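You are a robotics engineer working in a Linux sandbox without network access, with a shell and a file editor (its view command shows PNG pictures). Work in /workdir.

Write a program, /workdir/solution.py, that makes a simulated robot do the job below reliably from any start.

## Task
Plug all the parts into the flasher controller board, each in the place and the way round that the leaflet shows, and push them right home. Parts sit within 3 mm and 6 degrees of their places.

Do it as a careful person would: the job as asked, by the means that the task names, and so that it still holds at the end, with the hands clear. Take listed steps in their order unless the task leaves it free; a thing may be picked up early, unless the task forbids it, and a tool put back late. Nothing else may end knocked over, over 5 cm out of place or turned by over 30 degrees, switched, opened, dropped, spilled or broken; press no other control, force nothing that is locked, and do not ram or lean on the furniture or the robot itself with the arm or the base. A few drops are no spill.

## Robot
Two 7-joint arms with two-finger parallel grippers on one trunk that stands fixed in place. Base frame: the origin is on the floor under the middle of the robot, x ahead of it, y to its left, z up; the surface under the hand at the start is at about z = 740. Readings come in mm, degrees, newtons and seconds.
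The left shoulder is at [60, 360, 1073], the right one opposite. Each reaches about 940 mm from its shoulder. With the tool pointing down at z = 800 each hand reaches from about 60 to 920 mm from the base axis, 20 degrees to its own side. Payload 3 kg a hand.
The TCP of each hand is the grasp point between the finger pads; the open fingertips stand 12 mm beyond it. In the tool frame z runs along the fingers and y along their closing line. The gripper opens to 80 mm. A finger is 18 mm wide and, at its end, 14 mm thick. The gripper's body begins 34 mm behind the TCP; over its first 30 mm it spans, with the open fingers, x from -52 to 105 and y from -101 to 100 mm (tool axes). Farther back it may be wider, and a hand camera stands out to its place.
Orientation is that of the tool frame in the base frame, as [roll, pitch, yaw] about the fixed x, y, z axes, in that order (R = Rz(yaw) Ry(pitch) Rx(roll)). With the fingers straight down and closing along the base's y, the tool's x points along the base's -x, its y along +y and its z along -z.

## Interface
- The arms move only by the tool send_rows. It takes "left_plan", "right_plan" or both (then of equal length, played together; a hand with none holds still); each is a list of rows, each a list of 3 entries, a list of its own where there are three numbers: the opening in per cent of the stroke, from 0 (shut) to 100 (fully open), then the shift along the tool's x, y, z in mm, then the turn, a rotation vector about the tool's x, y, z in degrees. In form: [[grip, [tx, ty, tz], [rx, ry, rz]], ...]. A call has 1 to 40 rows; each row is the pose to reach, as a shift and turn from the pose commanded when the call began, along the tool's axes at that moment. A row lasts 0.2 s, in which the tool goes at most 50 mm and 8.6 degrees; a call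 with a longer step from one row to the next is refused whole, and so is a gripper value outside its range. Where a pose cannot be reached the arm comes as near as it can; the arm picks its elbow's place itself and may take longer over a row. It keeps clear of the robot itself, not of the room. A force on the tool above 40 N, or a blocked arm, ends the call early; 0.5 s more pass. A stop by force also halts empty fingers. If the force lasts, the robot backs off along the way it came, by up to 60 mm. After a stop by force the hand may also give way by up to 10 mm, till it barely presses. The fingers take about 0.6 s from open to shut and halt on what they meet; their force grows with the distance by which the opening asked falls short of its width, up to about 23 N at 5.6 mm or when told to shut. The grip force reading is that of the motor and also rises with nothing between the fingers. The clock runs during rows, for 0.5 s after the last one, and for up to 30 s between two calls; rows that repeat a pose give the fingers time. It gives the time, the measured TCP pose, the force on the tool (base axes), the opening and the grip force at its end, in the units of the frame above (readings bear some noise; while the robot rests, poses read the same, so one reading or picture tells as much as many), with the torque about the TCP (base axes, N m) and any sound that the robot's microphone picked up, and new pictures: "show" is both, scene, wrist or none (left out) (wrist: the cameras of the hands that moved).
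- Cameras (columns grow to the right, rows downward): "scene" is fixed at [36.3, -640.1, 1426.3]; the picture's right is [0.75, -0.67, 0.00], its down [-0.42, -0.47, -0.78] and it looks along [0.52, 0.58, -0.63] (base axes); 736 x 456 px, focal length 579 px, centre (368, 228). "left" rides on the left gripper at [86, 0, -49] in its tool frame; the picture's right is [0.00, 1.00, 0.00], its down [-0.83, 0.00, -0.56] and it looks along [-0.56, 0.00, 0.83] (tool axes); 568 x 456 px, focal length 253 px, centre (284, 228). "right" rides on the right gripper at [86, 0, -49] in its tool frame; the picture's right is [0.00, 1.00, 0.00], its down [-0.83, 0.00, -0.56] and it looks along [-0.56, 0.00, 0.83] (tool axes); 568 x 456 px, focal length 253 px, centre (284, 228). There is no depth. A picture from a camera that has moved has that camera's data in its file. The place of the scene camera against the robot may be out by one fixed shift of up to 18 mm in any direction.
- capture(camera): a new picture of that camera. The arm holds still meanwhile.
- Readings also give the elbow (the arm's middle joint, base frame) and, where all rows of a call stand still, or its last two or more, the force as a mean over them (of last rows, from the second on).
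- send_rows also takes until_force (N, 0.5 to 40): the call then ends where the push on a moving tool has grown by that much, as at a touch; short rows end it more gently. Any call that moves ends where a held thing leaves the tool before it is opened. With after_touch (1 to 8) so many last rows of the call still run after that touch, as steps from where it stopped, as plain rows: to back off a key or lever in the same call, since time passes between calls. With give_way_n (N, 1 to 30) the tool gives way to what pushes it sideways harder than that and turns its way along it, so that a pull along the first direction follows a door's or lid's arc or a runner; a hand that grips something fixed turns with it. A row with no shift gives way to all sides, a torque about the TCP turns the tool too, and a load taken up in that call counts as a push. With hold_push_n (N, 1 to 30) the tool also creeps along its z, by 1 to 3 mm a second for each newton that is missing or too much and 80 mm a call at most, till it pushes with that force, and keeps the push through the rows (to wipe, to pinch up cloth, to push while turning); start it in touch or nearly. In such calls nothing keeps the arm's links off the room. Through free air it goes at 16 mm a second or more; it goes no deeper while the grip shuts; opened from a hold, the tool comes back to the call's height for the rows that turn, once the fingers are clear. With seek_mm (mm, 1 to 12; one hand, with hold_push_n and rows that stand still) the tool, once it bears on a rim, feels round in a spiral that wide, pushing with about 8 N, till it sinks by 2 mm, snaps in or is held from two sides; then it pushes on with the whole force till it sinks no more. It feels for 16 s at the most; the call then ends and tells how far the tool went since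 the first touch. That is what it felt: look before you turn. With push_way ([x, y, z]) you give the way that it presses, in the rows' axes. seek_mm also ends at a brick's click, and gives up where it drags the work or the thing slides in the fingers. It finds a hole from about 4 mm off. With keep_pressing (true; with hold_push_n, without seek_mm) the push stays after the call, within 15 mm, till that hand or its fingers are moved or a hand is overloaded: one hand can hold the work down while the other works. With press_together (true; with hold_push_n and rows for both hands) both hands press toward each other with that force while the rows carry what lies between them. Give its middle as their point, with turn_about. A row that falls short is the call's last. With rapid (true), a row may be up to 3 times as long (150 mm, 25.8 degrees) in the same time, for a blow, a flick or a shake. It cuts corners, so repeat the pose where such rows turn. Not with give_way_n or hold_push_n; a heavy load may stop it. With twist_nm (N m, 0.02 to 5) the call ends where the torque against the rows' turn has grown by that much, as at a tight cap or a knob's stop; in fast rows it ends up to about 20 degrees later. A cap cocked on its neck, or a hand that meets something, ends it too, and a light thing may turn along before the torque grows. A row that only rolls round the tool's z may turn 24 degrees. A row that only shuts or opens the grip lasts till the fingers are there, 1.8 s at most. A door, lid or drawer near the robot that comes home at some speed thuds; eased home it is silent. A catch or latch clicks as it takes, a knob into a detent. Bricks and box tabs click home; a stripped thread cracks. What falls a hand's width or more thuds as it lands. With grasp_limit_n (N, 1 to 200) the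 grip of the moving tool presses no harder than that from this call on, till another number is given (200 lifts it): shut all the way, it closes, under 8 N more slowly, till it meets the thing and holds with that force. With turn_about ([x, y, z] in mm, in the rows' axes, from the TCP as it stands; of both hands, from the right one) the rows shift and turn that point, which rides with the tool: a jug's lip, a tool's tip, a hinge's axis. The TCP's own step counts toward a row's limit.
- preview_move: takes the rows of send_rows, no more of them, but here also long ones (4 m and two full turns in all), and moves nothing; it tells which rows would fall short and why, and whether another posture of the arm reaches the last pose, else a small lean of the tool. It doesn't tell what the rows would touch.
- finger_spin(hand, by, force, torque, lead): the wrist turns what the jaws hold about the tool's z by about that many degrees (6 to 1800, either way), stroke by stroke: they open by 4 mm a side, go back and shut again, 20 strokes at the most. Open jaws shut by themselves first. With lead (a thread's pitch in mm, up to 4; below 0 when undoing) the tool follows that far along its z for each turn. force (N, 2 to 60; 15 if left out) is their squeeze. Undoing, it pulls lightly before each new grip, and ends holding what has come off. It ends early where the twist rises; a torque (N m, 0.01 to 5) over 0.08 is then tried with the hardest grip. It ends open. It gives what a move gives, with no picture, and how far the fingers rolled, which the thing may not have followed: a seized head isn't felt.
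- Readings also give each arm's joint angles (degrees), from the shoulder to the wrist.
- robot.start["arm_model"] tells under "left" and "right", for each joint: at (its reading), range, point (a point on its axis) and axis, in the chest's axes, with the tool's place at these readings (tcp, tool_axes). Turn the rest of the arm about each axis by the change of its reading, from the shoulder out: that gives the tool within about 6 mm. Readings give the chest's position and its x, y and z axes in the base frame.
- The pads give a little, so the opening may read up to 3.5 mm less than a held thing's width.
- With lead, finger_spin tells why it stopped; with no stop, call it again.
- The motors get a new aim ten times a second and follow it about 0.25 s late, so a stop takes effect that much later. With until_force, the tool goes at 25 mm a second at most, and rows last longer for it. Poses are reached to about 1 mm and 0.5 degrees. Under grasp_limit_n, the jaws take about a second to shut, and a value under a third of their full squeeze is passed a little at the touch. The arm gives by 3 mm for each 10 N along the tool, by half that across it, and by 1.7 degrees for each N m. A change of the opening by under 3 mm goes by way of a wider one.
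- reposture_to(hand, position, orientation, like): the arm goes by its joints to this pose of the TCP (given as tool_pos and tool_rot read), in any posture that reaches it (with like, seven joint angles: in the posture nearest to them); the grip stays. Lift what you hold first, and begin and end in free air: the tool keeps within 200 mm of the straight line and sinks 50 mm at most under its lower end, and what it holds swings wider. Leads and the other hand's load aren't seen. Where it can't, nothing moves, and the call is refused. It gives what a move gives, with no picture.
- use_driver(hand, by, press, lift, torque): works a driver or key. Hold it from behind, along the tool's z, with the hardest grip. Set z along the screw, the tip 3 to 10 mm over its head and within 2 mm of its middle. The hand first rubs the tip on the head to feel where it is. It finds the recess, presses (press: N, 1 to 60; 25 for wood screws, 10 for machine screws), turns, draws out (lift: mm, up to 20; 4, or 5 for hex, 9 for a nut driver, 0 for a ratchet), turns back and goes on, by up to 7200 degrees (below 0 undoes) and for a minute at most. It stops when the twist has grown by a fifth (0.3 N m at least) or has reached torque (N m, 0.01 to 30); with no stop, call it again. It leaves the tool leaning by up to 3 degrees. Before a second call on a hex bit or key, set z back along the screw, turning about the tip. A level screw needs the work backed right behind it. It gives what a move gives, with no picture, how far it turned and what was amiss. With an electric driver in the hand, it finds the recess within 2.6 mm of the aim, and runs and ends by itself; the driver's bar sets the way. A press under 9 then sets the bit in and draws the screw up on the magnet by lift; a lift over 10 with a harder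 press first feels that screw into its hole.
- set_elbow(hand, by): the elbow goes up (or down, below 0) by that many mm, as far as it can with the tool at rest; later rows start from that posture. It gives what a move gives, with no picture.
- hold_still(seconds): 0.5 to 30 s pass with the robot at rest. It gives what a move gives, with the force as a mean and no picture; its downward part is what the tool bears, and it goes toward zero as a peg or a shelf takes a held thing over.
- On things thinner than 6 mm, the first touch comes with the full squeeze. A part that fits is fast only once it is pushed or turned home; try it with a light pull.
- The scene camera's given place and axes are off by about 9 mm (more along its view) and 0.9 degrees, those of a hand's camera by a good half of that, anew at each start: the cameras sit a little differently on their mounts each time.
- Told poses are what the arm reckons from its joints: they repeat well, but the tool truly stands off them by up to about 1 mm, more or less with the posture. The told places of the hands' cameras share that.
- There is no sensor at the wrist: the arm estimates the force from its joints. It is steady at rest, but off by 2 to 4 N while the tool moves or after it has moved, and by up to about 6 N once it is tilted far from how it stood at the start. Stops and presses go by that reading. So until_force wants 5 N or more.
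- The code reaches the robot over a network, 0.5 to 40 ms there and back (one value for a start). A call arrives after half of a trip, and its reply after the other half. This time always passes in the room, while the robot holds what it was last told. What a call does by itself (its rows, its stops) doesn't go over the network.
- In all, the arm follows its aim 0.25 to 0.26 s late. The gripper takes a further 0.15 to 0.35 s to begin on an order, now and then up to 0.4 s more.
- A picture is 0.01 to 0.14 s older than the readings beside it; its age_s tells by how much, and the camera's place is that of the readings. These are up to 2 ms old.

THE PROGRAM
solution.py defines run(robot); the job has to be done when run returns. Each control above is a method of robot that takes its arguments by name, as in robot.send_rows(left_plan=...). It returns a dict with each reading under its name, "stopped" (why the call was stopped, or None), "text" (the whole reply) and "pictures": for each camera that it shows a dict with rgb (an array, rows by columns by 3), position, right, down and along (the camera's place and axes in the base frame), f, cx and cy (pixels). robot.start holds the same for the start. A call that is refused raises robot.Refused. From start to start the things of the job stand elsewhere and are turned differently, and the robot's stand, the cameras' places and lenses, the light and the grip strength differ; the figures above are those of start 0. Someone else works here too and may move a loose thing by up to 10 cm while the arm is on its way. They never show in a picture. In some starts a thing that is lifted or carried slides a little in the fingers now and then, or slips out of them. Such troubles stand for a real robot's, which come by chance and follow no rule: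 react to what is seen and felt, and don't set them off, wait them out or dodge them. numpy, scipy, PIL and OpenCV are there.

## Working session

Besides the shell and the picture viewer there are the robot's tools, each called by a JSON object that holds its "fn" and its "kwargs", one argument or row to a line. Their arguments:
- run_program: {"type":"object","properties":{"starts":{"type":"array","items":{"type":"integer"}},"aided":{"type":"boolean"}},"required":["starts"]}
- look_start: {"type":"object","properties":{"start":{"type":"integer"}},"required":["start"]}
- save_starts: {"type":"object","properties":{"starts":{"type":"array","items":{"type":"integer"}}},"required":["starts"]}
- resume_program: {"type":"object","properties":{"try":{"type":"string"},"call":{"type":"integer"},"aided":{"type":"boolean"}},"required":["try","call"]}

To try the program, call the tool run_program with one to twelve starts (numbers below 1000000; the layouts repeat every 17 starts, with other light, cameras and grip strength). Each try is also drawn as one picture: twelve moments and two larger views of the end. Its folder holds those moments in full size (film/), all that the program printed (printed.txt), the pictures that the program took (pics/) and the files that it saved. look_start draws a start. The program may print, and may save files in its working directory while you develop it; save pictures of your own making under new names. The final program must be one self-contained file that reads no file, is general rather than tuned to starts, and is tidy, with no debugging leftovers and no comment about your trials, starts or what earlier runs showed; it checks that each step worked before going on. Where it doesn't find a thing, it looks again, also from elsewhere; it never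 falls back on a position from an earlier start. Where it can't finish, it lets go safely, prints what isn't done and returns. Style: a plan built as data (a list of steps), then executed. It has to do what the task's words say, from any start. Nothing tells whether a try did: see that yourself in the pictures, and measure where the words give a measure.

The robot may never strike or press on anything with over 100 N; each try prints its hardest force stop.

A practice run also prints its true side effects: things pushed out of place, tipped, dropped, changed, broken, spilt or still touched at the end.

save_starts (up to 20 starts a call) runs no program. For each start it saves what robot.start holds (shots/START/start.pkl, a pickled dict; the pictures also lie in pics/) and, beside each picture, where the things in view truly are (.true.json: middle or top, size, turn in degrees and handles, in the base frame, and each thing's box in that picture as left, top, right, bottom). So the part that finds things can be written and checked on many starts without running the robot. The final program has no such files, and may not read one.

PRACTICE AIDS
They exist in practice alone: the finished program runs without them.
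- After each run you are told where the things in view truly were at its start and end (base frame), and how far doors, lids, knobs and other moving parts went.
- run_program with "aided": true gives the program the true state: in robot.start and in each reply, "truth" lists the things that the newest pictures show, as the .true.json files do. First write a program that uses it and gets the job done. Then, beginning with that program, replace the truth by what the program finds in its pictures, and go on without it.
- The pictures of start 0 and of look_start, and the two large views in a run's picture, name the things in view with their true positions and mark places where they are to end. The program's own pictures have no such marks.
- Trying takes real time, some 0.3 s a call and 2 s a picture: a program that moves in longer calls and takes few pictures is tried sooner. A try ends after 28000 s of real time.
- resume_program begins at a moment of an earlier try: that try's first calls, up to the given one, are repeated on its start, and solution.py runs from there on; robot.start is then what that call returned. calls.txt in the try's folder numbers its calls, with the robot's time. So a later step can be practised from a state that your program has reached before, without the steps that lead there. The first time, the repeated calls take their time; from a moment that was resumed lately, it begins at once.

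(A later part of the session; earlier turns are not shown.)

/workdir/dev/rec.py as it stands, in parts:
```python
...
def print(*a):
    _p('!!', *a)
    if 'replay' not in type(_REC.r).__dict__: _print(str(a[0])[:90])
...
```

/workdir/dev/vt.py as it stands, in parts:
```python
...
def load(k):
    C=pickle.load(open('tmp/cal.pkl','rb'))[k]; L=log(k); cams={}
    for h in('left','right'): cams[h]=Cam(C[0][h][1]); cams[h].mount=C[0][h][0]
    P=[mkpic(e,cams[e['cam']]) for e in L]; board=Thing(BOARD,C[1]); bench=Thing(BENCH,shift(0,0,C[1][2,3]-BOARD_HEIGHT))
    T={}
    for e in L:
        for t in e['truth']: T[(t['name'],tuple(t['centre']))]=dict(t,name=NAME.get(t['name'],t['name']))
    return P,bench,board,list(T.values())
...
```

{"fn": "run_program", "kwargs": {
  "starts": [105,113,107,109,110,112,103,102,106,111,114,130],
  "aided": true
}}

```text
start 105: the program ran to its end; ended at 652 s after 345 calls; force stops 1, the hardest at 40 N; side effects: none; picture: runs/018_start105/film.png
truly, at the start (base frame, mm): relay middle [572.0, 68.0, 748.0], turned 83.0 degrees; red fuse middle [836.0, -46.0, 742.0], turned -16.0 degrees; green terminal plug middle [486.0, 126.0, 751.0], turned 90.0 degrees; relay middle [894.0, 117.0, 758.0], turned -12.0 degrees; yellow fuse middle [808.0, -92.0, 742.0], turned -81.0 degrees; green terminal plug middle [568.0, -24.0, 751.0], turned 160.0 degrees; relay middle [552.0, -80.0, 758.0], turned -96.0 degrees; blue fuse middle [554.0, -134.0, 742.0], turned 62.0 degrees; green terminal plug middle [799.0, -342.0, 751.0], turned 98.0 degrees; orange terminal plug middle [706.0, -408.0, 751.0], turned 75.0 degrees; timer card middle [715.0, -303.0, 769.0], turned -86.0 degrees; buzzer middle [621.0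, -409.0, 752.0], turned -123.0 degrees; black knob middle [498.0, -395.0, 749.0], turned -122.0 degrees; blue lead middle [523.0, -563.0, 742.0]; yellow lead middle [623.0, -563.0, 742.0]; parts holder middle [672.0, -283.0, 748.0], turned -86.0 degrees
truly, at the end (base frame, mm): relay middle [685.0, -32.0, 786.0], turned -90.0 degrees; red fuse middle [643.0, 10.0, 779.0], turned 90.0 degrees; green terminal plug middle [727.0, -33.0, 779.0], turned -90.0 degrees; relay middle [685.0, -74.0, 786.0], turned -90.0 degrees; yellow fuse middle [643.0, -32.0, 779.0], turned 90.0 degrees; green terminal plug middle [727.0, 10.0, 779.0], turned -89.0 degrees; relay middle [685.0, 10.0, 786.0], turned -90.0 degrees; blue fuse middle [643.0, -74.0, 779.0], turned 90.0 degrees; green terminal plug middle [727.0, -74.0, 779.0], turned -90.0 degrees; orange terminal plug middle [727.0, -168.0, 780.0], turned -90.0 degrees; timer card middle [686.0, -142.0, 789.0], turned -90.0 degrees; buzzer middle [645.0, -120.0, 780.0], turned -89.0 degrees; black knob middle [645.0, -172.0, 783.0], turned -131.0 degrees; blue lead middle [523.0, -563.0, 742.0]; blue plug middle [501.0, -684.0, 746.0], turned 97.0 degrees; blue plug middle [545.0, -684.0, 746.0], turned 100.0 degrees
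All the parts are plugged in.

start 113: the program ran to its end; ended at 893 s after 479 calls; force stops 0; side effects: none; picture: runs/018_start113/film.png
truly, at the start (base frame, mm): relay middle [521.0, 189.0, 758.0], turned 119.0 degrees; red fuse middle [839.0, 310.0, 742.0], turned 163.0 degrees; green terminal plug middle [777.0, 253.0, 747.0], turned -99.0 degrees; relay middle [540.0, 0.0, 758.0], turned 11.0 degrees; yellow fuse middle [805.0, -32.0, 742.0], turned -144.0 degrees; green terminal plug middle [832.0, 200.0, 751.0], turned -13.0 degrees; relay middle [775.0, -151.0, 758.0], turned 36.0 degrees; blue fuse middle [577.0, 167.0, 742.0], turned 79.0 degrees; green terminal plug middle [750.0, -280.0, 751.0], turned -89.0 degrees; orange terminal plug middle [705.0, -277.0, 751.0], turned 65.0 degrees; timer card middle [709.0, -204.0, 769.0], turned -95.0 degrees; buzzer middle [518.0, -126.0, 752.0], turned -86.0 degrees; black knob middle [789.0, -210.0, 749.0], turned 71.0 degrees; parts holder middle [683.0, 232.0, 748.0], turned -90.0 degrees; parts holder middle [669.0, -177.0, 748.0], turned -95.0 degrees; yellow lead middle [623.0, -463.0, 742.0]
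truly, at the end (base frame, mm): relay middle [685.0, 68.0, 786.0], turned -90.0 degrees; red fuse middle [643.0, 110.0, 779.0], turned 90.0 degrees; green terminal plug middle [727.0, 68.0, 779.0], turned -90.0 degrees; relay middle [685.0, 110.0, 786.0], turned -90.0 degrees; yellow fuse middle [643.0, 68.0, 779.0], turned 90.0 degrees; green terminal plug middle [727.0, 110.0, 779.0], turned -90.0 degrees; relay middle [685.0, 26.0, 786.0], turned -91.0 degrees; blue fuse middle [643.0, 26.0, 779.0], turned 90.0 degrees; green terminal plug middle [727.0, 26.0, 779.0], turned -90.0 degrees; orange terminal plug middle [727.0, -68.0, 779.0], turned -91.0 degrees; timer card middle [685.0, -42.0, 789.0], turned -89.0 degrees; buzzer middle [645.0, -20.0, 780.0], turned -90.0 degrees; black knob middle [645.0, -72.0, 783.0], turned 69.0 degrees; blue plug middle [501.0, -584.0, 746.0], turned 97.0 degrees; blue plug middle [545.0, -584.0, 746.0], turned 100.0 degrees; blue lead middle [523.0, -463.0, 742.0]
green plug into LAMP 2: it isn't where it was
blue fuse into FUSE 3: the left arm was held up: stopped in row 10 (left hand): the held t
blue fuse into FUSE 3: the left arm was held up: stopped in row 2 (left hand): the held th
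All the parts are plugged in.

start 107: the program ran to its end; ended at 582 s after 301 calls; force stops 0; side effects: none; picture: runs/018_start107/film.png
truly, at the start (base frame, mm): relay middle [464.0, 98.0, 758.0], turned 25.0 degrees; red fuse middle [405.0, 89.0, 742.0], turned 163.0 degrees; green terminal plug middle [745.0, 285.0, 751.0], turned -47.0 degrees; relay middle [675.0, 166.0, 758.0], turned 171.0 degrees; yellow fuse middle [581.0, -128.0, 742.0], turned 72.0 degrees; green terminal plug middle [728.0, 47.0, 751.0], turned -81.0 degrees; relay middle [422.0, 30.0, 758.0], turned -52.0 degrees; blue fuse middle [419.0, 276.0, 742.0], turned 124.0 degrees; green terminal plug middle [712.0, -56.0, 751.0], turned 31.0 degrees; orange terminal plug middle [682.0, -223.0, 751.0], turned 84.0 degrees; timer card middle [625.0, -215.0, 769.0], turned -90.0 degrees; buzzer middle [423.0, -85.0, 752.0], turned 89.0 degrees; black knob middle [636.0, -310.0, 749.0], turned 18.0 degrees; parts holder middle [583.0, 232.0, 748.0], turned -90.0 degrees; parts holder middle [583.0, -192.0, 748.0], turned -90.0 degrees; leaflet middle [862.0, -4.0, 873.0], turned -93.0 degrees
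truly, at the end (base frame, mm): relay middle [585.0, 68.0, 786.0], turned -90.0 degrees; red fuse middle [543.0, 110.0, 779.0], turned 90.0 degrees; green terminal plug middle [627.0, 26.0, 780.0], turned -90.0 degrees; relay middle [585.0, 110.0, 786.0], turned -90.0 degrees; yellow fuse middle [543.0, 68.0, 779.0], turned 90.0 degrees; green terminal plug middle [627.0, 110.0, 779.0], turned -90.0 degrees; relay middle [585.0, 26.0, 786.0], turned -91.0 degrees; blue fuse middle [543.0, 26.0, 779.0], turned 90.0 degrees; green terminal plug middle [627.0, 68.0, 779.0], turned -90.0 degrees; orange terminal plug middle [627.0, -68.0, 780.0], turned -91.0 degrees; timer card middle [585.0, -42.0, 789.0], turned -89.0 degrees; buzzer middle [545.0, -20.0, 779.0], turned 90.0 degrees; black knob middle [545.0, -72.0, 783.0], turned 109.0 degrees; blue plug middle [401.0, -584.0, 746.0], turned 97.0 degrees; blue plug middle [445.0, -584.0, 746.0], turned 100.0 degrees; yellow plug middle [501.0, -584.0, 746.0], turned 103.0 degrees
All the parts are plugged in.

start 109: the program ran to its end; ended at 673 s after 350 calls; force stops 0; side effects: none; picture: runs/018_start109/film.png
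truly, at the start (base frame, mm): relay middle [599.0, -86.0, 758.0], turned -101.0 degrees; red fuse middle [563.0, 77.0, 742.0], turned -90.0 degrees; green terminal plug middle [625.0, 162.0, 748.0], turned -31.0 degrees; relay middle [843.0, 149.0, 758.0], turned -32.0 degrees; yellow fuse middle [595.0, -17.0, 742.0], turned 134.0 degrees; green terminal plug middle [782.0, 60.0, 751.0], turned 144.0 degrees; relay middle [592.0, -243.0, 758.0], turned -96.0 degrees; blue fuse middle [631.0, -186.0, 742.0], turned 145.0 degrees; green terminal plug middle [873.0, -323.0, 751.0], turned -8.0 degrees; orange terminal plug middle [705.0, -404.0, 751.0], turned -117.0 degrees; timer card middle [793.0, -333.0, 769.0], turned -92.0 degrees; buzzer middle [646.0, -244.0, 752.0], turned 61.0 degrees; black knob middle [820.0, -421.0, 749.0], turned -175.0 degrees; parts holder middle [733.0, 132.0, 748.0], turned -90.0 degrees; blue lead middle [573.0, -562.0, 742.0]; yellow lead middle [673.0, -563.0, 742.0]
truly, at the end (base frame, mm): relay middle [735.0, 10.0, 786.0], turned -90.0 degrees; red fuse middle [693.0, 10.0, 779.0], turned 90.0 degrees; green terminal plug middle [777.0, 10.0, 779.0], turned -90.0 degrees; relay middle [735.0, -32.0, 786.0], turned -90.0 degrees; yellow fuse middle [693.0, -32.0, 779.0], turned 90.0 degrees; green terminal plug middle [777.0, -32.0, 779.0], turned -90.0 degrees; relay middle [735.0, -73.0, 787.0], turned -90.0 degrees; blue fuse middle [693.0, -74.0, 779.0], turned 90.0 degrees; green terminal plug middle [777.0, -74.0, 779.0], turned -90.0 degrees; orange terminal plug middle [777.0, -168.0, 779.0], turned -90.0 degrees; timer card middle [736.0, -142.0, 789.0], turned -91.0 degrees; buzzer middle [695.0, -120.0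, 780.0], turned 90.0 degrees; black knob middle [695.0, -172.0, 783.0], turned -86.0 degrees; blue lead middle [573.0, -562.0, 742.0]; blue plug middle [551.0, -684.0, 746.0], turned 97.0 degrees; blue plug middle [595.0, -684.0, 746.0], turned 100.0 degrees
blue fuse into FUSE 3: it isn't where it was
All the parts are plugged in.

start 110: the program ran to its end; ended at 634 s after 340 calls; force stops 1, the hardest at 40 N; side effects: none; picture: runs/018_start110/film.png
truly, at the start (base frame, mm): relay middle [649.0, 250.0, 758.0], turned 135.0 degrees; red fuse middle [420.0, 247.0, 742.0], turned -31.0 degrees; green terminal plug middle [332.0, 335.0, 751.0], turned -109.0 degrees; relay middle [529.0, 395.0, 758.0], turned -42.0 degrees; yellow fuse middle [399.0, -108.0, 742.0], turned 130.0 degrees; green terminal plug middle [534.0, 260.0, 751.0], turned 179.0 degrees; relay middle [368.0, 201.0, 758.0], turned 8.0 degrees; blue fuse middle [655.0, 192.0, 742.0], turned -154.0 degrees; green terminal plug middle [674.0, -61.0, 751.0], turned -101.0 degrees; orange terminal plug middle [571.0, -159.0, 760.0], turned 98.0 degrees; timer card middle [612.0, -154.0, 769.0], turned -82.0 degrees; buzzer middle [421.0, 165.0, 752.0], turned 118.0 degrees; black knob middle [337.0, -16.0, 749.0], turned 175.0 degrees; parts holder middle [533.0, 332.0, 748.0], turned -90.0 degrees; parts holder middle [568.0, -137.0, 748.0], turned -82.0 degrees; leaflet middle [795.0, 179.0, 873.0], turned -93.0 degrees
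truly, at the end (base frame, mm): relay middle [535.0, 210.0, 786.0], turned -89.0 degrees; red fuse middle [493.0, 210.0, 779.0], turned 90.0 degrees; green terminal plug middle [577.0, 126.0, 779.0], turned -90.0 degrees; relay middle [535.0, 126.0, 786.0], turned -90.0 degrees; yellow fuse middle [493.0, 168.0, 779.0], turned 90.0 degrees; green terminal plug middle [577.0, 210.0, 780.0], turned -90.0 degrees; relay middle [535.0, 168.0, 786.0], turned -90.0 degrees; blue fuse middle [493.0, 126.0, 779.0], turned 90.0 degrees; green terminal plug middle [577.0, 168.0, 779.0], turned -90.0 degrees; orange terminal plug middle [577.0, 32.0, 780.0], turned -91.0 degrees; timer card middle [535.0, 58.0, 789.0], turned -91.0 degrees; buzzer middle [495.0, 80.0, 780.0], turned 90.0 degrees; black knob middle [495.0, 28.0, 783.0], turned 179.0 degrees; blue plug middle [395.0, -484.0, 746.0], turned 100.0 degrees; blue plug middle [351.0, -484.0, 746.0], turned 97.0 degrees; yellow plug middle [451.0, -484.0, 746.0], turned 103.0 degrees
All the parts are plugged in.

start 112: the program ran to its end; ended at 670 s after 359 calls; force stops 0; side effects: none; picture: runs/018_start112/film.png
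truly, at the start (base frame, mm): relay middle [520.0, -60.0, 758.0], turned 178.0 degrees; red fuse middle [773.0, -131.0, 742.0], turned 87.0 degrees; green terminal plug middle [447.0, 43.0, 751.0], turned -136.0 degrees; relay middle [545.0, 258.0, 758.0], turned 21.0 degrees; yellow fuse middle [398.0, -292.0, 742.0], turned 13.0 degrees; green terminal plug middle [679.0, 116.0, 747.0], turned -33.0 degrees; relay middle [472.0, -18.0, 758.0], turned 171.0 degrees; blue fuse middle [526.0, 121.0, 742.0], turned -67.0 degrees; green terminal plug middle [597.0, -174.0, 751.0], turned -77.0 degrees; orange terminal plug middle [674.0, -287.0, 760.0], turned 83.0 degrees; timer card middle [716.0, -293.0, 769.0], turned -97.0 degrees; buzzer middle [439.0, -203.0, 752.0], turned 22.0 degrees; black knob middle [530.0, -182.0, 749.0], turned 12.0 degrees; parts holder middle [633.0, 182.0, 748.0], turned -90.0 degrees; parts holder middle [677.0, -265.0, 748.0], turned -97.0 degrees; blue lead middle [473.0, -513.0, 742.0]
truly, at the end (base frame, mm): relay middle [635.0, 60.0, 786.0], turned -91.0 degrees; red fuse middle [593.0, 60.0, 779.0], turned 90.0 degrees; green terminal plug middle [677.0, -24.0, 779.0], turned -90.0 degrees; relay middle [635.0, -24.0, 786.0], turned -90.0 degrees; yellow fuse middle [593.0, 18.0, 779.0], turned 90.0 degrees; green terminal plug middle [677.0, 60.0, 779.0], turned -89.0 degrees; relay middle [635.0, 18.0, 786.0], turned -91.0 degrees; blue fuse middle [593.0, -24.0, 779.0], turned -90.0 degrees; green terminal plug middle [677.0, 18.0, 779.0], turned -90.0 degrees; orange terminal plug middle [677.0, -118.0, 779.0], turned -89.0 degrees; timer card middle [635.0, -92.0, 789.0], turned -90.0 degrees; buzzer middle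 [595.0, -70.0, 780.0], turned 91.0 degrees; black knob middle [595.0, -122.0, 783.0], turned 10.0 degrees; blue plug middle [451.0, -634.0, 746.0], turned 97.0 degrees; blue lead middle [473.0, -513.0, 742.0]; blue plug middle [495.0, -634.0, 746.0], turned 100.0 degrees
All the parts are plugged in.

start 103: the program ran to its end; ended at 782 s after 414 calls; force stops 0; side effects: none; picture: runs/018_start103/film.png
truly, at the start (base frame, mm): relay middle [536.0, 143.0, 758.0], turned 13.0 degrees; red fuse middle [815.0, 203.0, 742.0], turned -3.0 degrees; green terminal plug middle [518.0, 274.0, 751.0], turned -13.0 degrees; relay middle [782.0, -22.0, 758.0], turned -133.0 degrees; yellow fuse middle [686.0, -141.0, 742.0], turned -167.0 degrees; green terminal plug middle [770.0, 185.0, 751.0], turned -62.0 degrees; relay middle [564.0, -295.0, 758.0], turned -110.0 degrees; blue fuse middle [838.0, 84.0, 742.0], turned -100.0 degrees; green terminal plug middle [832.0, -60.0, 751.0], turned 100.0 degrees; orange terminal plug middle [667.0, -230.0, 760.0], turned 95.0 degrees; timer card middle [709.0, -226.0, 769.0], turned -85.0 degrees; buzzer middle [489.0, 8.0, 752.0], turned 72.0 degrees; black knob middle [786.0, -193.0, 749.0], turned -72.0 degrees; parts holder middle [683.0, 232.0, 748.0], turned -90.0 degrees; blue lead middle [523.0, -463.0, 742.0]; yellow lead middle [623.0, -463.0, 742.0]
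truly, at the end (base frame, mm): relay middle [685.0, 110.0, 786.0], turned -90.0 degrees; red fuse middle [643.0, 110.0, 779.0], turned 90.0 degrees; green terminal plug middle [727.0, 25.0, 779.0], turned -90.0 degrees; relay middle [685.0, 68.0, 786.0], turned -90.0 degrees; yellow fuse middle [643.0, 67.0, 779.0], turned 90.0 degrees; green terminal plug middle [727.0, 110.0, 780.0], turned -90.0 degrees; relay middle [685.0, 26.0, 786.0], turned -90.0 degrees; blue fuse middle [643.0, 26.0, 779.0], turned 90.0 degrees; green terminal plug middle [727.0, 68.0, 779.0], turned -90.0 degrees; orange terminal plug middle [727.0, -68.0, 780.0], turned -91.0 degrees; timer card middle [685.0, -42.0, 789.0], turned -91.0 degrees; buzzer middle [645.0, -20.0, 779.0], turned 91.0 degrees; black knob middle [645.0, -72.0, 783.0], turned -72.0 degrees; blue plug middle [501.0, -584.0, 746.0], turned 97.0 degrees; blue plug middle [545.0, -584.0, 746.0], turned 100.0 degrees; blue lead middle [523.0, -463.0, 742.0]
timer card into TIMER: it doesn't go in
All the parts are plugged in.

start 102: the program ran to its end; ended at 764 s after 413 calls; force stops 0; side effects: none; picture: runs/018_start102/film.png
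truly, at the start (base frame, mm): relay middle [655.0, 32.0, 758.0], turned -9.0 degrees; red fuse middle [629.0, 158.0, 742.0], turned -106.0 degrees; green terminal plug middle [438.0, 79.0, 751.0], turned 8.0 degrees; relay middle [650.0, 120.0, 758.0], turned -25.0 degrees; yellow fuse middle [409.0, -195.0, 742.0], turned 132.0 degrees; green terminal plug middle [660.0, -4.0, 751.0], turned -106.0 degrees; relay middle [341.0, -45.0, 758.0], turned 172.0 degrees; blue fuse middle [410.0, -74.0, 742.0], turned -133.0 degrees; green terminal plug middle [637.0, -299.0, 751.0], turned 164.0 degrees; orange terminal plug middle [417.0, -383.0, 751.0], turned 106.0 degrees; timer card middle [573.0, -306.0, 769.0], turned -87.0 degrees; buzzer middle [415.0, -147.0, 752.0], turned -47.0 degrees; black knob middle [410.0, 40.0, 749.0], turned -94.0 degrees; parts holder middle [533.0, 132.0, 748.0], turned -90.0 degrees; parts holder middle [531.0, -285.0, 748.0], turned -87.0 degrees; leaflet middle [828.0, -45.0, 873.0], turned -91.0 degrees
truly, at the end (base frame, mm): relay middle [535.0, 10.0, 786.0], turned -90.0 degrees; red fuse middle [493.0, 10.0, 779.0], turned 90.0 degrees; green terminal plug middle [577.0, -32.0, 779.0], turned -90.0 degrees; relay middle [535.0, -32.0, 786.0], turned -90.0 degrees; yellow fuse middle [493.0, -32.0, 779.0], turned 90.0 degrees; green terminal plug middle [577.0, 10.0, 779.0], turned -89.0 degrees; relay middle [535.0, -74.0, 786.0], turned -89.0 degrees; blue fuse middle [493.0, -74.0, 779.0], turned 90.0 degrees; green terminal plug middle [577.0, -74.0, 780.0], turned -90.0 degrees; orange terminal plug middle [577.0, -168.0, 779.0], turned -89.0 degrees; timer card middle [535.0, -142.0, 789.0], turned -89.0 degrees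; buzzer middle [495.0, -120.0, 780.0], turned -89.0 degrees; black knob middle [495.0, -172.0, 783.0], turned -91.0 degrees; blue lead middle [373.0, -562.0, 742.0]; yellow lead middle [473.0, -563.0, 742.0]; blue plug middle [395.0, -684.0, 746.0], turned 100.0 degrees
green plug into LAMP 3: the right arm was held up: stopped in row 8 (right hand): the held
green plug into LAMP 3: it isn't where it was
green plug into LAMP 3: the right arm was held up: stopped in row 10 (right hand): the hel
All the parts are plugged in.

start 106: the program ran to its end; ended at 851 s after 463 calls; force stops 2, the hardest at 40 N; side effects: none; picture: runs/018_start106/film.png
truly, at the start (base frame, mm): relay middle [736.0, 175.0, 758.0], turned 56.0 degrees; red fuse middle [420.0, 192.0, 742.0], turned 5.0 degrees; green terminal plug middle [593.0, 362.0, 760.0], turned -89.0 degrees; relay middle [723.0, 357.0, 758.0], turned -176.0 degrees; yellow fuse middle [432.0, -52.0, 742.0], turned 60.0 degrees; green terminal plug middle [637.0, 317.0, 760.0], turned 1.0 degrees; relay middle [480.0, 137.0, 748.0], turned 91.0 degrees; blue fuse middle [454.0, 346.0, 742.0], turned 94.0 degrees; green terminal plug middle [718.0, -84.0, 751.0], turned -131.0 degrees; orange terminal plug middle [456.0, -118.0, 751.0], turned -170.0 degrees; timer card middle [656.0, -132.0, 769.0], turned -87.0 degrees; buzzer middle [715.0, 3.0, 752.0], turned 162.0 degrees; black knob middle [405.0, 77.0, 749.0], turned 93.0 degrees; parts holder middle [593.0, 339.0, 748.0], turned -89.0 degrees; parts holder middle [614.0, -111.0, 748.0], turned -87.0 degrees; leaflet middle [893.0, 43.0, 873.0], turned -83.0 degrees
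truly, at the end (base frame, mm): relay middle [585.0, 210.0, 786.0], turned -90.0 degrees; red fuse middle [543.0, 211.0, 779.0], turned 90.0 degrees; green terminal plug middle [627.0, 168.0, 779.0], turned -90.0 degrees; relay middle [585.0, 126.0, 786.0], turned -90.0 degrees; yellow fuse middle [543.0, 168.0, 780.0], turned 90.0 degrees; green terminal plug middle [627.0, 210.0, 780.0], turned -91.0 degrees; relay middle [585.0, 168.0, 786.0], turned -90.0 degrees; blue fuse middle [543.0, 126.0, 779.0], turned 90.0 degrees; green terminal plug middle [627.0, 126.0, 779.0], turned -91.0 degrees; orange terminal plug middle [627.0, 32.0, 779.0], turned -90.0 degrees; timer card middle [586.0, 58.0, 789.0], turned -91.0 degrees; buzzer middle [545.0, 80.0, 780.0], turned 90.0 degrees; black knob middle [545.0, 28.0, 783.0], turned 93.0 degrees; blue plug middle [401.0, -484.0, 746.0], turned 97.0 degrees; blue plug middle [445.0, -484.0, 746.0], turned 100.0 degrees; yellow plug middle [501.0, -484.0, 746.0], turned 103.0 degrees
orange plug into 12 V IN: the right arm was held up: stopped in row 13 (right hand): the h
orange plug into 12 V IN: the fingers met something
orange plug into 12 V IN: the right arm was held up: stopped in row 3 (right hand): the he
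yellow fuse into FUSE 2: it doesn't go in
All the parts are plugged in.

start 111: the program ran to its end; ended at 758 s after 389 calls; force stops 0; side effects: none; picture: runs/018_start111/film.png
truly, at the start (base frame, mm): relay middle [485.0, 197.0, 758.0], turned -66.0 degrees; red fuse middle [439.0, 166.0, 742.0], turned 13.0 degrees; green terminal plug middle [570.0, 375.0, 751.0], turned 85.0 degrees; relay middle [524.0, 111.0, 758.0], turned 176.0 degrees; yellow fuse middle [499.0, -79.0, 742.0], turned -53.0 degrees; green terminal plug middle [717.0, 228.0, 748.0], turned -84.0 degrees; relay middle [452.0, -13.0, 758.0], turned -66.0 degrees; blue fuse middle [437.0, 226.0, 742.0], turned -36.0 degrees; green terminal plug middle [755.0, -132.0, 751.0], turned 86.0 degrees; orange terminal plug middle [709.0, -234.0, 751.0], turned -127.0 degrees; timer card middle [675.0, -165.0, 769.0], turned -90.0 degrees; buzzer middle [814.0, -19.0, 752.0], turned 104.0 degrees; black knob middle [753.0, 154.0, 749.0], turned -125.0 degrees; parts holder middle [633.0, -142.0, 748.0], turned -90.0 degrees; parts holder middle [683.0, 319.0, 748.0], turned -91.0 degrees; yellow lead middle [573.0, -413.0, 742.0]
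truly, at the end (base frame, mm): relay middle [635.0, 118.0, 786.0], turned -91.0 degrees; green terminal plug middle [677.0, 76.0, 779.0], turned -90.0 degrees; relay middle [635.0, 160.0, 786.0], turned -90.0 degrees; yellow fuse middle [593.0, 118.0, 779.0], turned -90.0 degrees; green terminal plug middle [677.0, 160.0, 779.0], turned -91.0 degrees; relay middle [635.0, 76.0, 786.0], turned -90.0 degrees; blue fuse middle [593.0, 76.0, 779.0], turned 90.0 degrees; green terminal plug middle [677.0, 118.0, 780.0], turned -90.0 degrees; orange terminal plug middle [677.0, -18.0, 779.0], turned -92.0 degrees; timer card middle [635.0, 8.0, 789.0], turned -91.0 degrees; buzzer middle [595.0, 30.0, 780.0], turned 89.0 degrees; black knob middle [595.0, -22.0, 783.0], turned -126.0 degrees; blue plug middle [451.0, -534.0, 746.0], turned 97.0 degrees; blue plug middle [495.0, -534.0, 746.0], turned 100.0 degrees; yellow plug middle [551.0, -534.0, 746.0], turned 103.0 degrees; blue lead middle [473.0, -412.0, 742.0]
relay into RELAY 3: the fingers met something
relay into RELAY 3: the fingers met something
relay into RELAY 3: the fingers met something
relay into RELAY 3: the fingers shut to 15.1 mm
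relay into RELAY 3: it isn't where it was
yellow fuse into FUSE 2: the left arm was held up: stopped in row 17 (left hand): the held
All the parts are plugged in.

start 114: the program ran to its end; ended at 652 s after 344 calls; force stops 0; side effects: none; picture: runs/018_start114/film.png
truly, at the start (base frame, mm): relay middle [459.0, 47.0, 758.0], turned 19.0 degrees; red fuse middle [472.0, 316.0, 742.0], turned 102.0 degrees; green terminal plug middle [620.0, 360.0, 751.0], turned 2.0 degrees; relay middle [707.0, 145.0, 758.0], turned -46.0 degrees; yellow fuse middle [433.0, -117.0, 742.0], turned 144.0 degrees; green terminal plug middle [715.0, 257.0, 751.0], turned -137.0 degrees; relay middle [705.0, -204.0, 758.0], turned -180.0 degrees; blue fuse middle [719.0, 34.0, 742.0], turned -76.0 degrees; green terminal plug middle [563.0, -69.0, 751.0], turned -162.0 degrees; orange terminal plug middle [583.0, -165.0, 760.0], turned 90.0 degrees; timer card middle [625.0, -165.0, 769.0], turned -90.0 degrees; buzzer middle [692.0, -116.0, 752.0], turned -84.0 degrees; black knob middle [582.0, -236.0, 749.0], turned 129.0 degrees; parts holder middle [583.0, -142.0, 748.0], turned -90.0 degrees; yellow lead middle [523.0, -413.0, 742.0]; blue lead middle [423.0, -412.0, 742.0]
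truly, at the end (base frame, mm): relay middle [585.0, 118.0, 786.0], turned -90.0 degrees; red fuse middle [543.0, 160.0, 779.0], turned 90.0 degrees; green terminal plug middle [627.0, 76.0, 779.0], turned -90.0 degrees; relay middle [585.0, 160.0, 786.0], turned -89.0 degrees; yellow fuse middle [543.0, 118.0, 779.0], turned 90.0 degrees; green terminal plug middle [627.0, 160.0, 780.0], turned -89.0 degrees; relay middle [585.0, 76.0, 786.0], turned -90.0 degrees; blue fuse middle [543.0, 76.0, 779.0], turned 90.0 degrees; green terminal plug middle [628.0, 118.0, 780.0], turned -90.0 degrees; orange terminal plug middle [627.0, -18.0, 779.0], turned -89.0 degrees; timer card middle [585.0, 8.0, 789.0], turned -89.0 degrees; buzzer middle [545.0, 30.0, 780.0], turned -89.0 degrees; black knob middle [545.0, -22.0, 783.0], turned -140.0 degrees; blue plug middle [401.0, -534.0, 746.0], turned 97.0 degrees; blue plug middle [445.0, -534.0, 746.0], turned 100.0 degrees; yellow plug middle [501.0, -534.0, 746.0], turned 103.0 degrees
orange plug into 12 V IN: the right arm was held up: stopped in row 17 (right hand): the h
red fuse into FUSE 1: the fingers shut to 0.0 mm
red fuse into FUSE 1: it isn't where it was
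All the parts are plugged in.

start 130: the program ran to its end; ended at 901 s after 482 calls; force stops 0; side effects: none; picture: runs/018_start130/film.png
truly, at the start (base frame, mm): relay middle [521.0, 189.0, 758.0], turned 119.0 degrees; red fuse middle [839.0, 310.0, 742.0], turned 163.0 degrees; green terminal plug middle [777.0, 253.0, 747.0], turned -99.0 degrees; relay middle [540.0, 0.0, 758.0], turned 11.0 degrees; yellow fuse middle [805.0, -32.0, 742.0], turned -144.0 degrees; green terminal plug middle [832.0, 200.0, 751.0], turned -13.0 degrees; relay middle [775.0, -151.0, 758.0], turned 36.0 degrees; blue fuse middle [577.0, 167.0, 742.0], turned 79.0 degrees; green terminal plug middle [750.0, -280.0, 751.0], turned -89.0 degrees; orange terminal plug middle [705.0, -277.0, 751.0], turned 65.0 degrees; timer card middle [709.0, -204.0, 769.0], turned -95.0 degrees; buzzer middle [518.0, -126.0, 752.0], turned -86.0 degrees; black knob middle [789.0, -210.0, 749.0], turned 71.0 degrees; parts holder middle [683.0, 232.0, 748.0], turned -90.0 degrees; blue lead middle [523.0, -463.0, 742.0]; yellow lead middle [623.0, -463.0, 742.0]
truly, at the end (base frame, mm): relay middle [685.0, 68.0, 786.0], turned -90.0 degrees; red fuse middle [643.0, 110.0, 779.0], turned -90.0 degrees; green terminal plug middle [727.0, 68.0, 779.0], turned -90.0 degrees; relay middle [685.0, 110.0, 786.0], turned -90.0 degrees; yellow fuse middle [643.0, 68.0, 779.0], turned 90.0 degrees; green terminal plug middle [727.0, 110.0, 779.0], turned -90.0 degrees; relay middle [685.0, 26.0, 786.0], turned -91.0 degrees; blue fuse middle [643.0, 26.0, 779.0], turned 90.0 degrees; green terminal plug middle [727.0, 26.0, 779.0], turned -90.0 degrees; orange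 terminal plug middle [727.0, -68.0, 779.0], turned -91.0 degrees; timer card middle [685.0, -42.0, 789.0], turned -90.0 degrees; buzzer middle [645.0, -20.0, 780.0], turned -93.0 degrees; black knob middle [645.0, -72.0, 785.0], turned 75.0 degrees; blue plug middle [501.0, -584.0, 746.0], turned 97.0 degrees; blue plug middle [545.0, -584.0, 746.0], turned 100.0 degrees; blue lead middle [523.0, -463.0, 742.0]
green plug into LAMP 2: the left arm was held up: stopped in row 9 (left hand): the held t
green plug into LAMP 3: the right arm was held up: stopped in row 3 (right hand): the held
red fuse into FUSE 1: it slipped out of the fingers
red fuse into FUSE 1: it isn't where it was
All the parts are plugged in.
```

```bash
cd /workdir; grep -A8 "RATE" runs/018_start130/log.txt | head -24; echo; for r in 105 110 106; do echo == $r; python3 - <<EOF
import pickle
log,_=pickle.load(open('runs/018_start$r/rec.pkl','rb'))
for n,(nm,kw,r) in enumerate(log):
    if not isinstance(r,str) and r.get('stopped') and ('40' in r['stopped'] or 'above' in r['stopped']) : print(n,{k:v for k,v in kw.items() if 'plan' not in k},r['stopped'][:200])
EOF
done; grep -h "push" runs/018_*/log.txt | grep -c seek; grep -h "push" runs/018_*/log.txt | wc -l; grep "push False" runs/018_*/log.txt
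```

```text
[251] RATE [ 788. -209.  749.] up 1.0 r>(14,-0|15,-0 w18+9)
[255]   look [0.4 0.2 0.4] merit 1.04 lead 0.0 calls 1
[261]   held [ 0.3 -0.1 -1.8] [ 3.1 -0.8 -0.1] true [-0.9  0.4  1.3]
[264]   push True off [ 1.  -0.7 -1.1] snappop 
[267]   seat True [ 0.1  0.   1.1 -0.2  0.9 -0. ] merit 0.94 calls 1
[269]   look [-0.9 -0.1  1.3] merit 1.03 lead 0.0 calls 1
[274]   look [-0.2  0.3 -0.1] merit 0.90 lead 0.0 calls 1
[277]   blades 94 True calls 10 [-86.0]
[277] BUZZER [ 517. -126.  753.] up 1.0 r>(19,-0|15,0 w23+9)

== 105
98 {'hold_push_n': 23.0, 'seek_mm': 3, 'push_way': [-0.01745240643728351, -0.0017450625439345087, 0.9998461723016526]} stopped in row 2 (right hand): the force on the tool passed its limit at 40 N (the readings are from after the stop); the commanded pose is now the measured one
== 110
272 {'until_force': 6.0} stopped in row 16 (right hand): the force on the tool passed its limit at 40 N (the readings are from after the stop); the commanded pose is now the measured one
== 106
360 {'until_force': 6.0} stopped in row 16 (right hand): the force on the tool passed its limit at 40 N (the readings are from after the stop); the commanded pose is now the measured one
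429 {'until_force': 6.0} stopped in row 16 (right hand): the force on the tool passed its limit at 40 N (the readings are from after the stop); the commanded pose is now the measured one
38
164
runs/018_start103/log.txt:[134]   push False off [ 4.7  0.5 -3.9]  seek
runs/018_start103/log.txt:[140]   push False off [ 2.2  0.7 -2. ]  
runs/018_start103/log.txt:[147]   push False off [ 2.   1.5 -2. ]  
runs/018_start105/log.txt:[98]   push False off [-0.5 -0.2  6.9]  seek
runs/018_start106/log.txt:[368]   push False off [-0.5  1.1 -2.5]  
runs/018_start106/log.txt:[375]   push False off [-0.4  1.1 -1.5]  
runs/018_start106/log.txt:[381]   push False off [-1.1  1.6 -2.6]  
runs/018_start130/log.txt:[417]   push False off [-1.6 -0.4 -8.1]  
```

```bash
cd /workdir; cat dev/calls.py; cat dev/pv.py; grep -n "" runs/018_start103/log.txt | sed -n '/TIMER/,/RELAY 1/p' | cut -c1-170 | head -40
```

```text
import sys,pickle,numpy as np
np.set_printoptions(suppress=True)
log,ev=pickle.load(open(f'/workdir/runs/{sys.argv[1]}/rec.pkl','rb'))
a,b=int(sys.argv[2]),int(sys.argv[3]); W=int(sys.argv[4]) if len(sys.argv)>4 else 30
for n in range(a,min(b+1,len(log))):
    nm,kw,r=log[n]
    if isinstance(r,str): print(n,nm,'REFUSED',r); continue
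    if nm=='capture':
        h=kw['camera']; p=log[[k for k in range(n) if log[k][0]!='capture'][-1]][2][h+'_tool_pos']
        print(n,'capture',h,[(t['name'],t['centre'],t['yaw'],t['tilt']) for t in r.get('truth') or [] if np.linalg.norm(np.array(t['centre'])-p)<(int(sys.argv[5]) if len(sys.argv)>5 else 30) and 'board' not in t['name'] and 'socket' not in t['name']]); continue
    h='left' if 'left_plan' in kw or kw.get('hand')=='left' else 'right'
    if nm=='reposture_to': print(n,h[0],'reposture',r[h+'_tool_pos'],r['stopped']); continue
    rows=kw.get(h+'_plan',[[0,[0]*3]])
    extra=[l for l in r['text'].split('\n') if not l.startswith(('left','right','time_s','chest','heard','stopped','done','Done'))]
    print(n,h[0],r['time_s'],len(rows),'g%.0f'%rows[-1][0],{k[:5]:(np.round(v,1).tolist()) for k,v in kw.items() if 'plan' not in k and 'way' not in k} or '',r[h+'_tool_pos'],np.round(r[h+'_tool_rot']),'F',r[h+'_wrist_force'],'w',r[h+'_width'],r.get('heard') or '',(r['stopped'] or '')[:W])
# pv.py RUN scale x0,y0,x1,y1 calls... : crops of recorded pictures
import sys,glob,pickle,cv2,numpy as np
run=sys.argv[1]; sc=float(sys.argv[2]); x0,y0,x1,y1=map(int,sys.argv[3].split(','))
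log,_=pickle.load(open(f'/workdir/runs/{run}/rec.pkl','rb'))
files=dict(zip([n for n,e in enumerate(log) if e[0]=='capture'],sorted((f for f in glob.glob(f'/workdir/runs/{run}/pics/*.png') if '/000_' not in f),key=lambda f:int(f.split('/')[-1].split('_')[0]))))
ims=[]
for n in map(int,sys.argv[4:]):
    im=cv2.resize(cv2.imread(files[n])[y0:y1,x0:x1],None,fx=sc,fy=sc,interpolation=cv2.INTER_CUBIC); cv2.putText(im,str(n),(4,14),0,0.5,(0,255,255),1); ims.append(im)
k=max(1,min(len(ims),int(1400//ims[0].shape[1])))
while len(ims)%k: ims.append(ims[0]*0)
cv2.imwrite('/workdir/tmp/pv.png',np.vstack([np.hstack(ims[i:i+k]) for i in range(0,len(ims),k)]))
27:[117] TIMER [ 709. -226.  769.] up 1.0 r>(-265,-0|-270,0 w5+9)
28:[125]   look [ 1.5  1.3 -0.8] merit 0.70 lead 3.9 calls 4
29:[131]   held [-0.2  1.5 -0.6] [-0.6  1.  -1.3] true [ 1.3 -1.3 -0.2]
30:[134]   push False off [ 4.7  0.5 -3.9]  seek
31:[137]   held [-1.5  1.2 -2. ] [0.7 0.3 0.2] true [ 2.1 -2.8  1.6]
32:[140]   push False off [ 2.2  0.7 -2. ]  
33:[144]   held [-0.5  1.4 -0.4] [-0.4 -0.   0.2] true [ 3.6 -4.2  1.8]
34:[147]   push False off [ 2.   1.5 -2. ]  
35:[149] !! timer card into TIMER: it doesn't go in
36:[154]   put back at [ 710. -223.  786.]
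37:[190]   looked 14 False doubts 0 missing [] last ('timer card', array([ 711., -226.,  769.]), np.float64(0.61))
38:[190] stock 9 0.98 0.91 0.90 0.87 0.84 0.82 0.75 0.74 0.61 []
39:[190] TIMER [ 711. -226.  769.] up 1.0 r>(-265,-0|-270,-0 w5+9)
40:[197]   look [ 1.5  1.4 -0.5] merit 0.70 lead 3.5 calls 4
41:[203]   held [-0.2  1.3 -0.5] [-0.4  0.9 -1. ] true [ 1.6 -0.4 -0.5]
42:[206]   push True off [-2.   2.1 -1. ] snap seek
43:[209]   seat True [-0.2 -0.4  0.1  0.6  0.  -0.3] merit 0.53 calls 1
44:[209] RELAY 1 [536. 144. 759.] up 1.0 l>(13,-0|-90,-0 w16+9)
```

```bash
cd /workdir; python3 dev/calls.py 018_start130 255 267 60; echo; python3 dev/calls.py 018_start103 120 150 40;  python3 dev/calls.py 018_start103 197 209 40
```

```text
255 capture right []
256 r 500.3 2 g39  [789.1, -209.0, 792.5] [ 180.    0. -166.] F [0.5, -1.3, -0.5] w 30.8  
257 r 504.2 17 g39 {'until': 6.0} [788.9, -208.3, 756.4] [-180.    0. -166.] F [1.4, -1.1, -0.1] w 30.8  
258 r 505.5 2 g0  [788.9, -208.3, 756.4] [-180.    0. -166.] F [0.7, -0.9, -0.3] w 18.7  
259 r 506.8 4 g0  [788.9, -209.3, 806.7] [-180.    0. -166.] F [1.3, -0.4, -1.5] w 18.7  
260 r 508.8 7 g0  [644.9, -71.4, 841.4] [ 180.    1. -165.] F [0.7, -0.5, -0.7] w 18.7  
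261 capture right [('black knob', [645.0, -71.0, 835.0], 72.0, 3)]
262 r 510.4 2 g0  [646.0, -71.3, 822.6] [ 177.   -0. -165.] F [0.7, -0.8, 0.3] w 18.7  
263 r 515.3 20 g0 {'until': 8.0} [645.3, -72.6, 789.6] [ 177.    0. -165.] F [1.5, -1.0, -0.1] w 18.7 snap stopped in row 20 (right hand): the force on the tool change
264 r 518.4 12 g0 {'until': 23.0} [646.6, -72.3, 787.3] [ 177.    0. -165.] F [2.8, -0.6, -1.0] w 19.5 pop stopped in row 12 (right hand): the force on the tool change
265 r 520.0 2 g32  [645.7, -72.4, 787.3] [ 177.    0. -165.] F [0.1, -0.9, -0.2] w 25.7  
266 r 521.3 4 g32  [645.6, -72.5, 837.5] [ 177.    0. -165.] F [1.1, -0.9, -1.3] w 25.7  
267 capture right []

120 r reposture [500.3, -223.8, 1000.0] None
121 r 241.7 8 g20  [708.5, -224.2, 834.5] [-180.    0.  -85.] F [-1.6, 0.0, 1.7] w 15.8  
122 capture right []
123 r 243.7 7 g20  [709.0, -226.3, 839.2] [-180.    0.  -46.] F [-0.3, -1.7, 0.5] w 15.8  
124 capture right []
125 r 245.8 7 g20  [710.1, -224.7, 834.4] [180.   0. -85.] F [-0.8, -1.3, -1.5] w 15.8  
126 r 246.8 2 g20  [710.8, -222.6, 819.8] [-180.    0.  -85.] F [0.1, -1.3, -0.2] w 15.8  
127 r 250.5 16 g20 {'until': 6.0} [711.2, -223.3, 785.6] [-180.    0.  -85.] F [-1.0, -0.4, 0.5] w 15.8  
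128 r 251.9 2 g0  [710.9, -223.3, 785.4] [180.  -0. -85.] F [-1.5, -0.8, 0.4] w 4.2  
129 r 253.2 4 g0  [710.6, -223.4, 835.3] [180.  -0. -85.] F [-1.3, 0.5, -0.5] w 4.2  
130 r 255.2 7 g0  [685.2, -40.5, 856.6] [-180.    1.  -90.] F [-1.3, -1.3, 0.0] w 4.2  
131 capture right [('timer card', [685.0, -43.0, 840.0], -90.0, 1)]
132 r 257.0 2 g0  [686.3, -41.1, 840.7] [-179.    1.  -92.] F [-0.1, -0.7, -0.4] w 4.2  
133 r 260.7 20 g0 {'until': 8.0} [687.6, -40.8, 813.7] [-179.    1.  -91.] F [-1.4, -0.3, 1.5] w 4.2  stopped in row 16 (right hand): the forc
134 r 265.8 2 g0 {'hold_': 23.0, 'seek_': 3} [691.7, -40.6, 802.0] [-179.    0.  -91.] F [-1.7, 0.1, 2.5] w 4.2  stopped in row 2 (right hand): it sank a
135 r 266.9 3 g0  [691.4, -40.8, 826.1] [-179.    0.  -91.] F [-0.1, 1.3, -0.8] w 4.2  
136 r 268.1 3 g0  [687.9, -41.3, 856.4] [-179.    1.  -91.] F [-1.8, -0.4, -1.0] w 4.2  
137 capture right [('timer card', [688.0, -43.0, 840.0], -91.0, 2)]
138 r 269.8 2 g0  [689.1, -42.5, 838.5] [-180.    2.  -91.] F [-0.9, 0.2, 1.0] w 4.2  
139 r 274.4 20 g0 {'until': 8.0} [690.6, -43.0, 802.4] [-180.    2.  -91.] F [0.9, -1.2, 0.8] w 4.2  
140 r 276.9 10 g0 {'until': 23.0} [692.1, -42.1, 801.8] [-179.    2.  -91.] F [-2.9, -2.6, 18.9] w 4.2  
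141 r 278.0 3 g0  [690.0, -43.0, 816.5] [-180.    2.  -91.] F [-0.4, 0.7, -0.4] w 4.2  
142 r 279.0 2 g0  [692.9, -42.2, 826.4] [-180.    2.  -91.] F [-0.7, 0.2, -1.0] w 4.2  
143 r 280.1 3 g0  [688.0, -42.4, 854.2] [-180.    1.  -91.] F [0.5, 0.1, 0.5] w 4.2  
144 capture right [('timer card', [688.0, -45.0, 838.0], -91.0, 2)]
145 r 281.8 2 g0  [689.6, -43.7, 838.4] [-180.    2.  -91.] F [0.1, -0.7, 0.6] w 4.2  
146 r 286.4 20 g0 {'until': 8.0} [690.3, -42.3, 802.4] [-180.    1.  -91.] F [2.3, -0.5, 2.1] w 4.2  
147 r 289.1 11 g0 {'until': 23.0} [691.6, -41.6, 801.5] [-179.    1.  -91.] F [-4.3, -3.0, 20.0] w 4.2  
148 r 290.2 3 g0  [689.2, -42.7, 815.3] [-180.    1.  -91.] F [0.1, -0.8, -1.5] w 4.2  
149 r 291.2 2 g0  [692.7, -41.3, 826.3] [-179.    1.  -91.] F [0.2, -1.9, 0.1] w 4.2  
150 r 292.1 2 g0  [692.6, -41.2, 826.4] [-179.    1.  -91.] F [0.5, -1.5, 0.0] w 4.2  
197 r 385.7 7 g18  [711.8, -224.8, 833.4] [180.   0. -85.] F [-1.5, -1.2, 0.7] w 14.4  
198 r 386.6 2 g18  [711.8, -223.2, 819.8] [-180.    0.  -84.] F [-0.1, -0.5, 0.5] w 14.4  
199 r 390.5 17 g18 {'until': 6.0} [712.0, -222.3, 785.2] [-180.   -0.  -84.] F [-0.9, -2.0, -1.1] w 14.4  
200 r 391.9 2 g0  [711.9, -222.3, 784.9] [-180.   -0.  -84.] F [-1.3, -0.9, -0.6] w 4.2  
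201 r 393.2 4 g0  [711.8, -222.3, 834.7] [-180.   -0.  -84.] F [0.2, -0.1, -1.2] w 4.2  
202 r 395.2 7 g0  [685.9, -39.5, 856.0] [-180.    0.  -90.] F [-0.9, -0.8, 0.6] w 4.2  
203 capture right [('timer card', [685.0, -43.0, 840.0], -90.0, 0)]
204 r 396.8 2 g0  [686.7, -40.4, 841.2] [-180.    0.  -91.] F [0.2, -1.8, -0.4] w 4.2  
205 r 400.6 20 g0 {'until': 8.0} [687.1, -40.4, 812.9] [-180.    1.  -91.] F [-1.4, -0.4, 1.2] w 4.2  stopped in row 16 (right hand): the forc
206 r 406.6 2 g0 {'hold_': 23.0, 'seek_': 3} [684.8, -38.3, 804.5] [-179.   -0.  -91.] F [0.3, -1.3, 2.8] w 4.2 snap stopped in row 2 (right hand): it sank a
207 r 407.9 2 g13  [684.6, -38.4, 803.5] [-179.   -0.  -91.] F [0.0, -0.4, 0.7] w 10.2  
208 r 409.2 4 g13  [684.7, -38.1, 853.9] [-179.   -0.  -91.] F [-1.1, -0.4, -1.2] w 10.2  
209 capture right []
```

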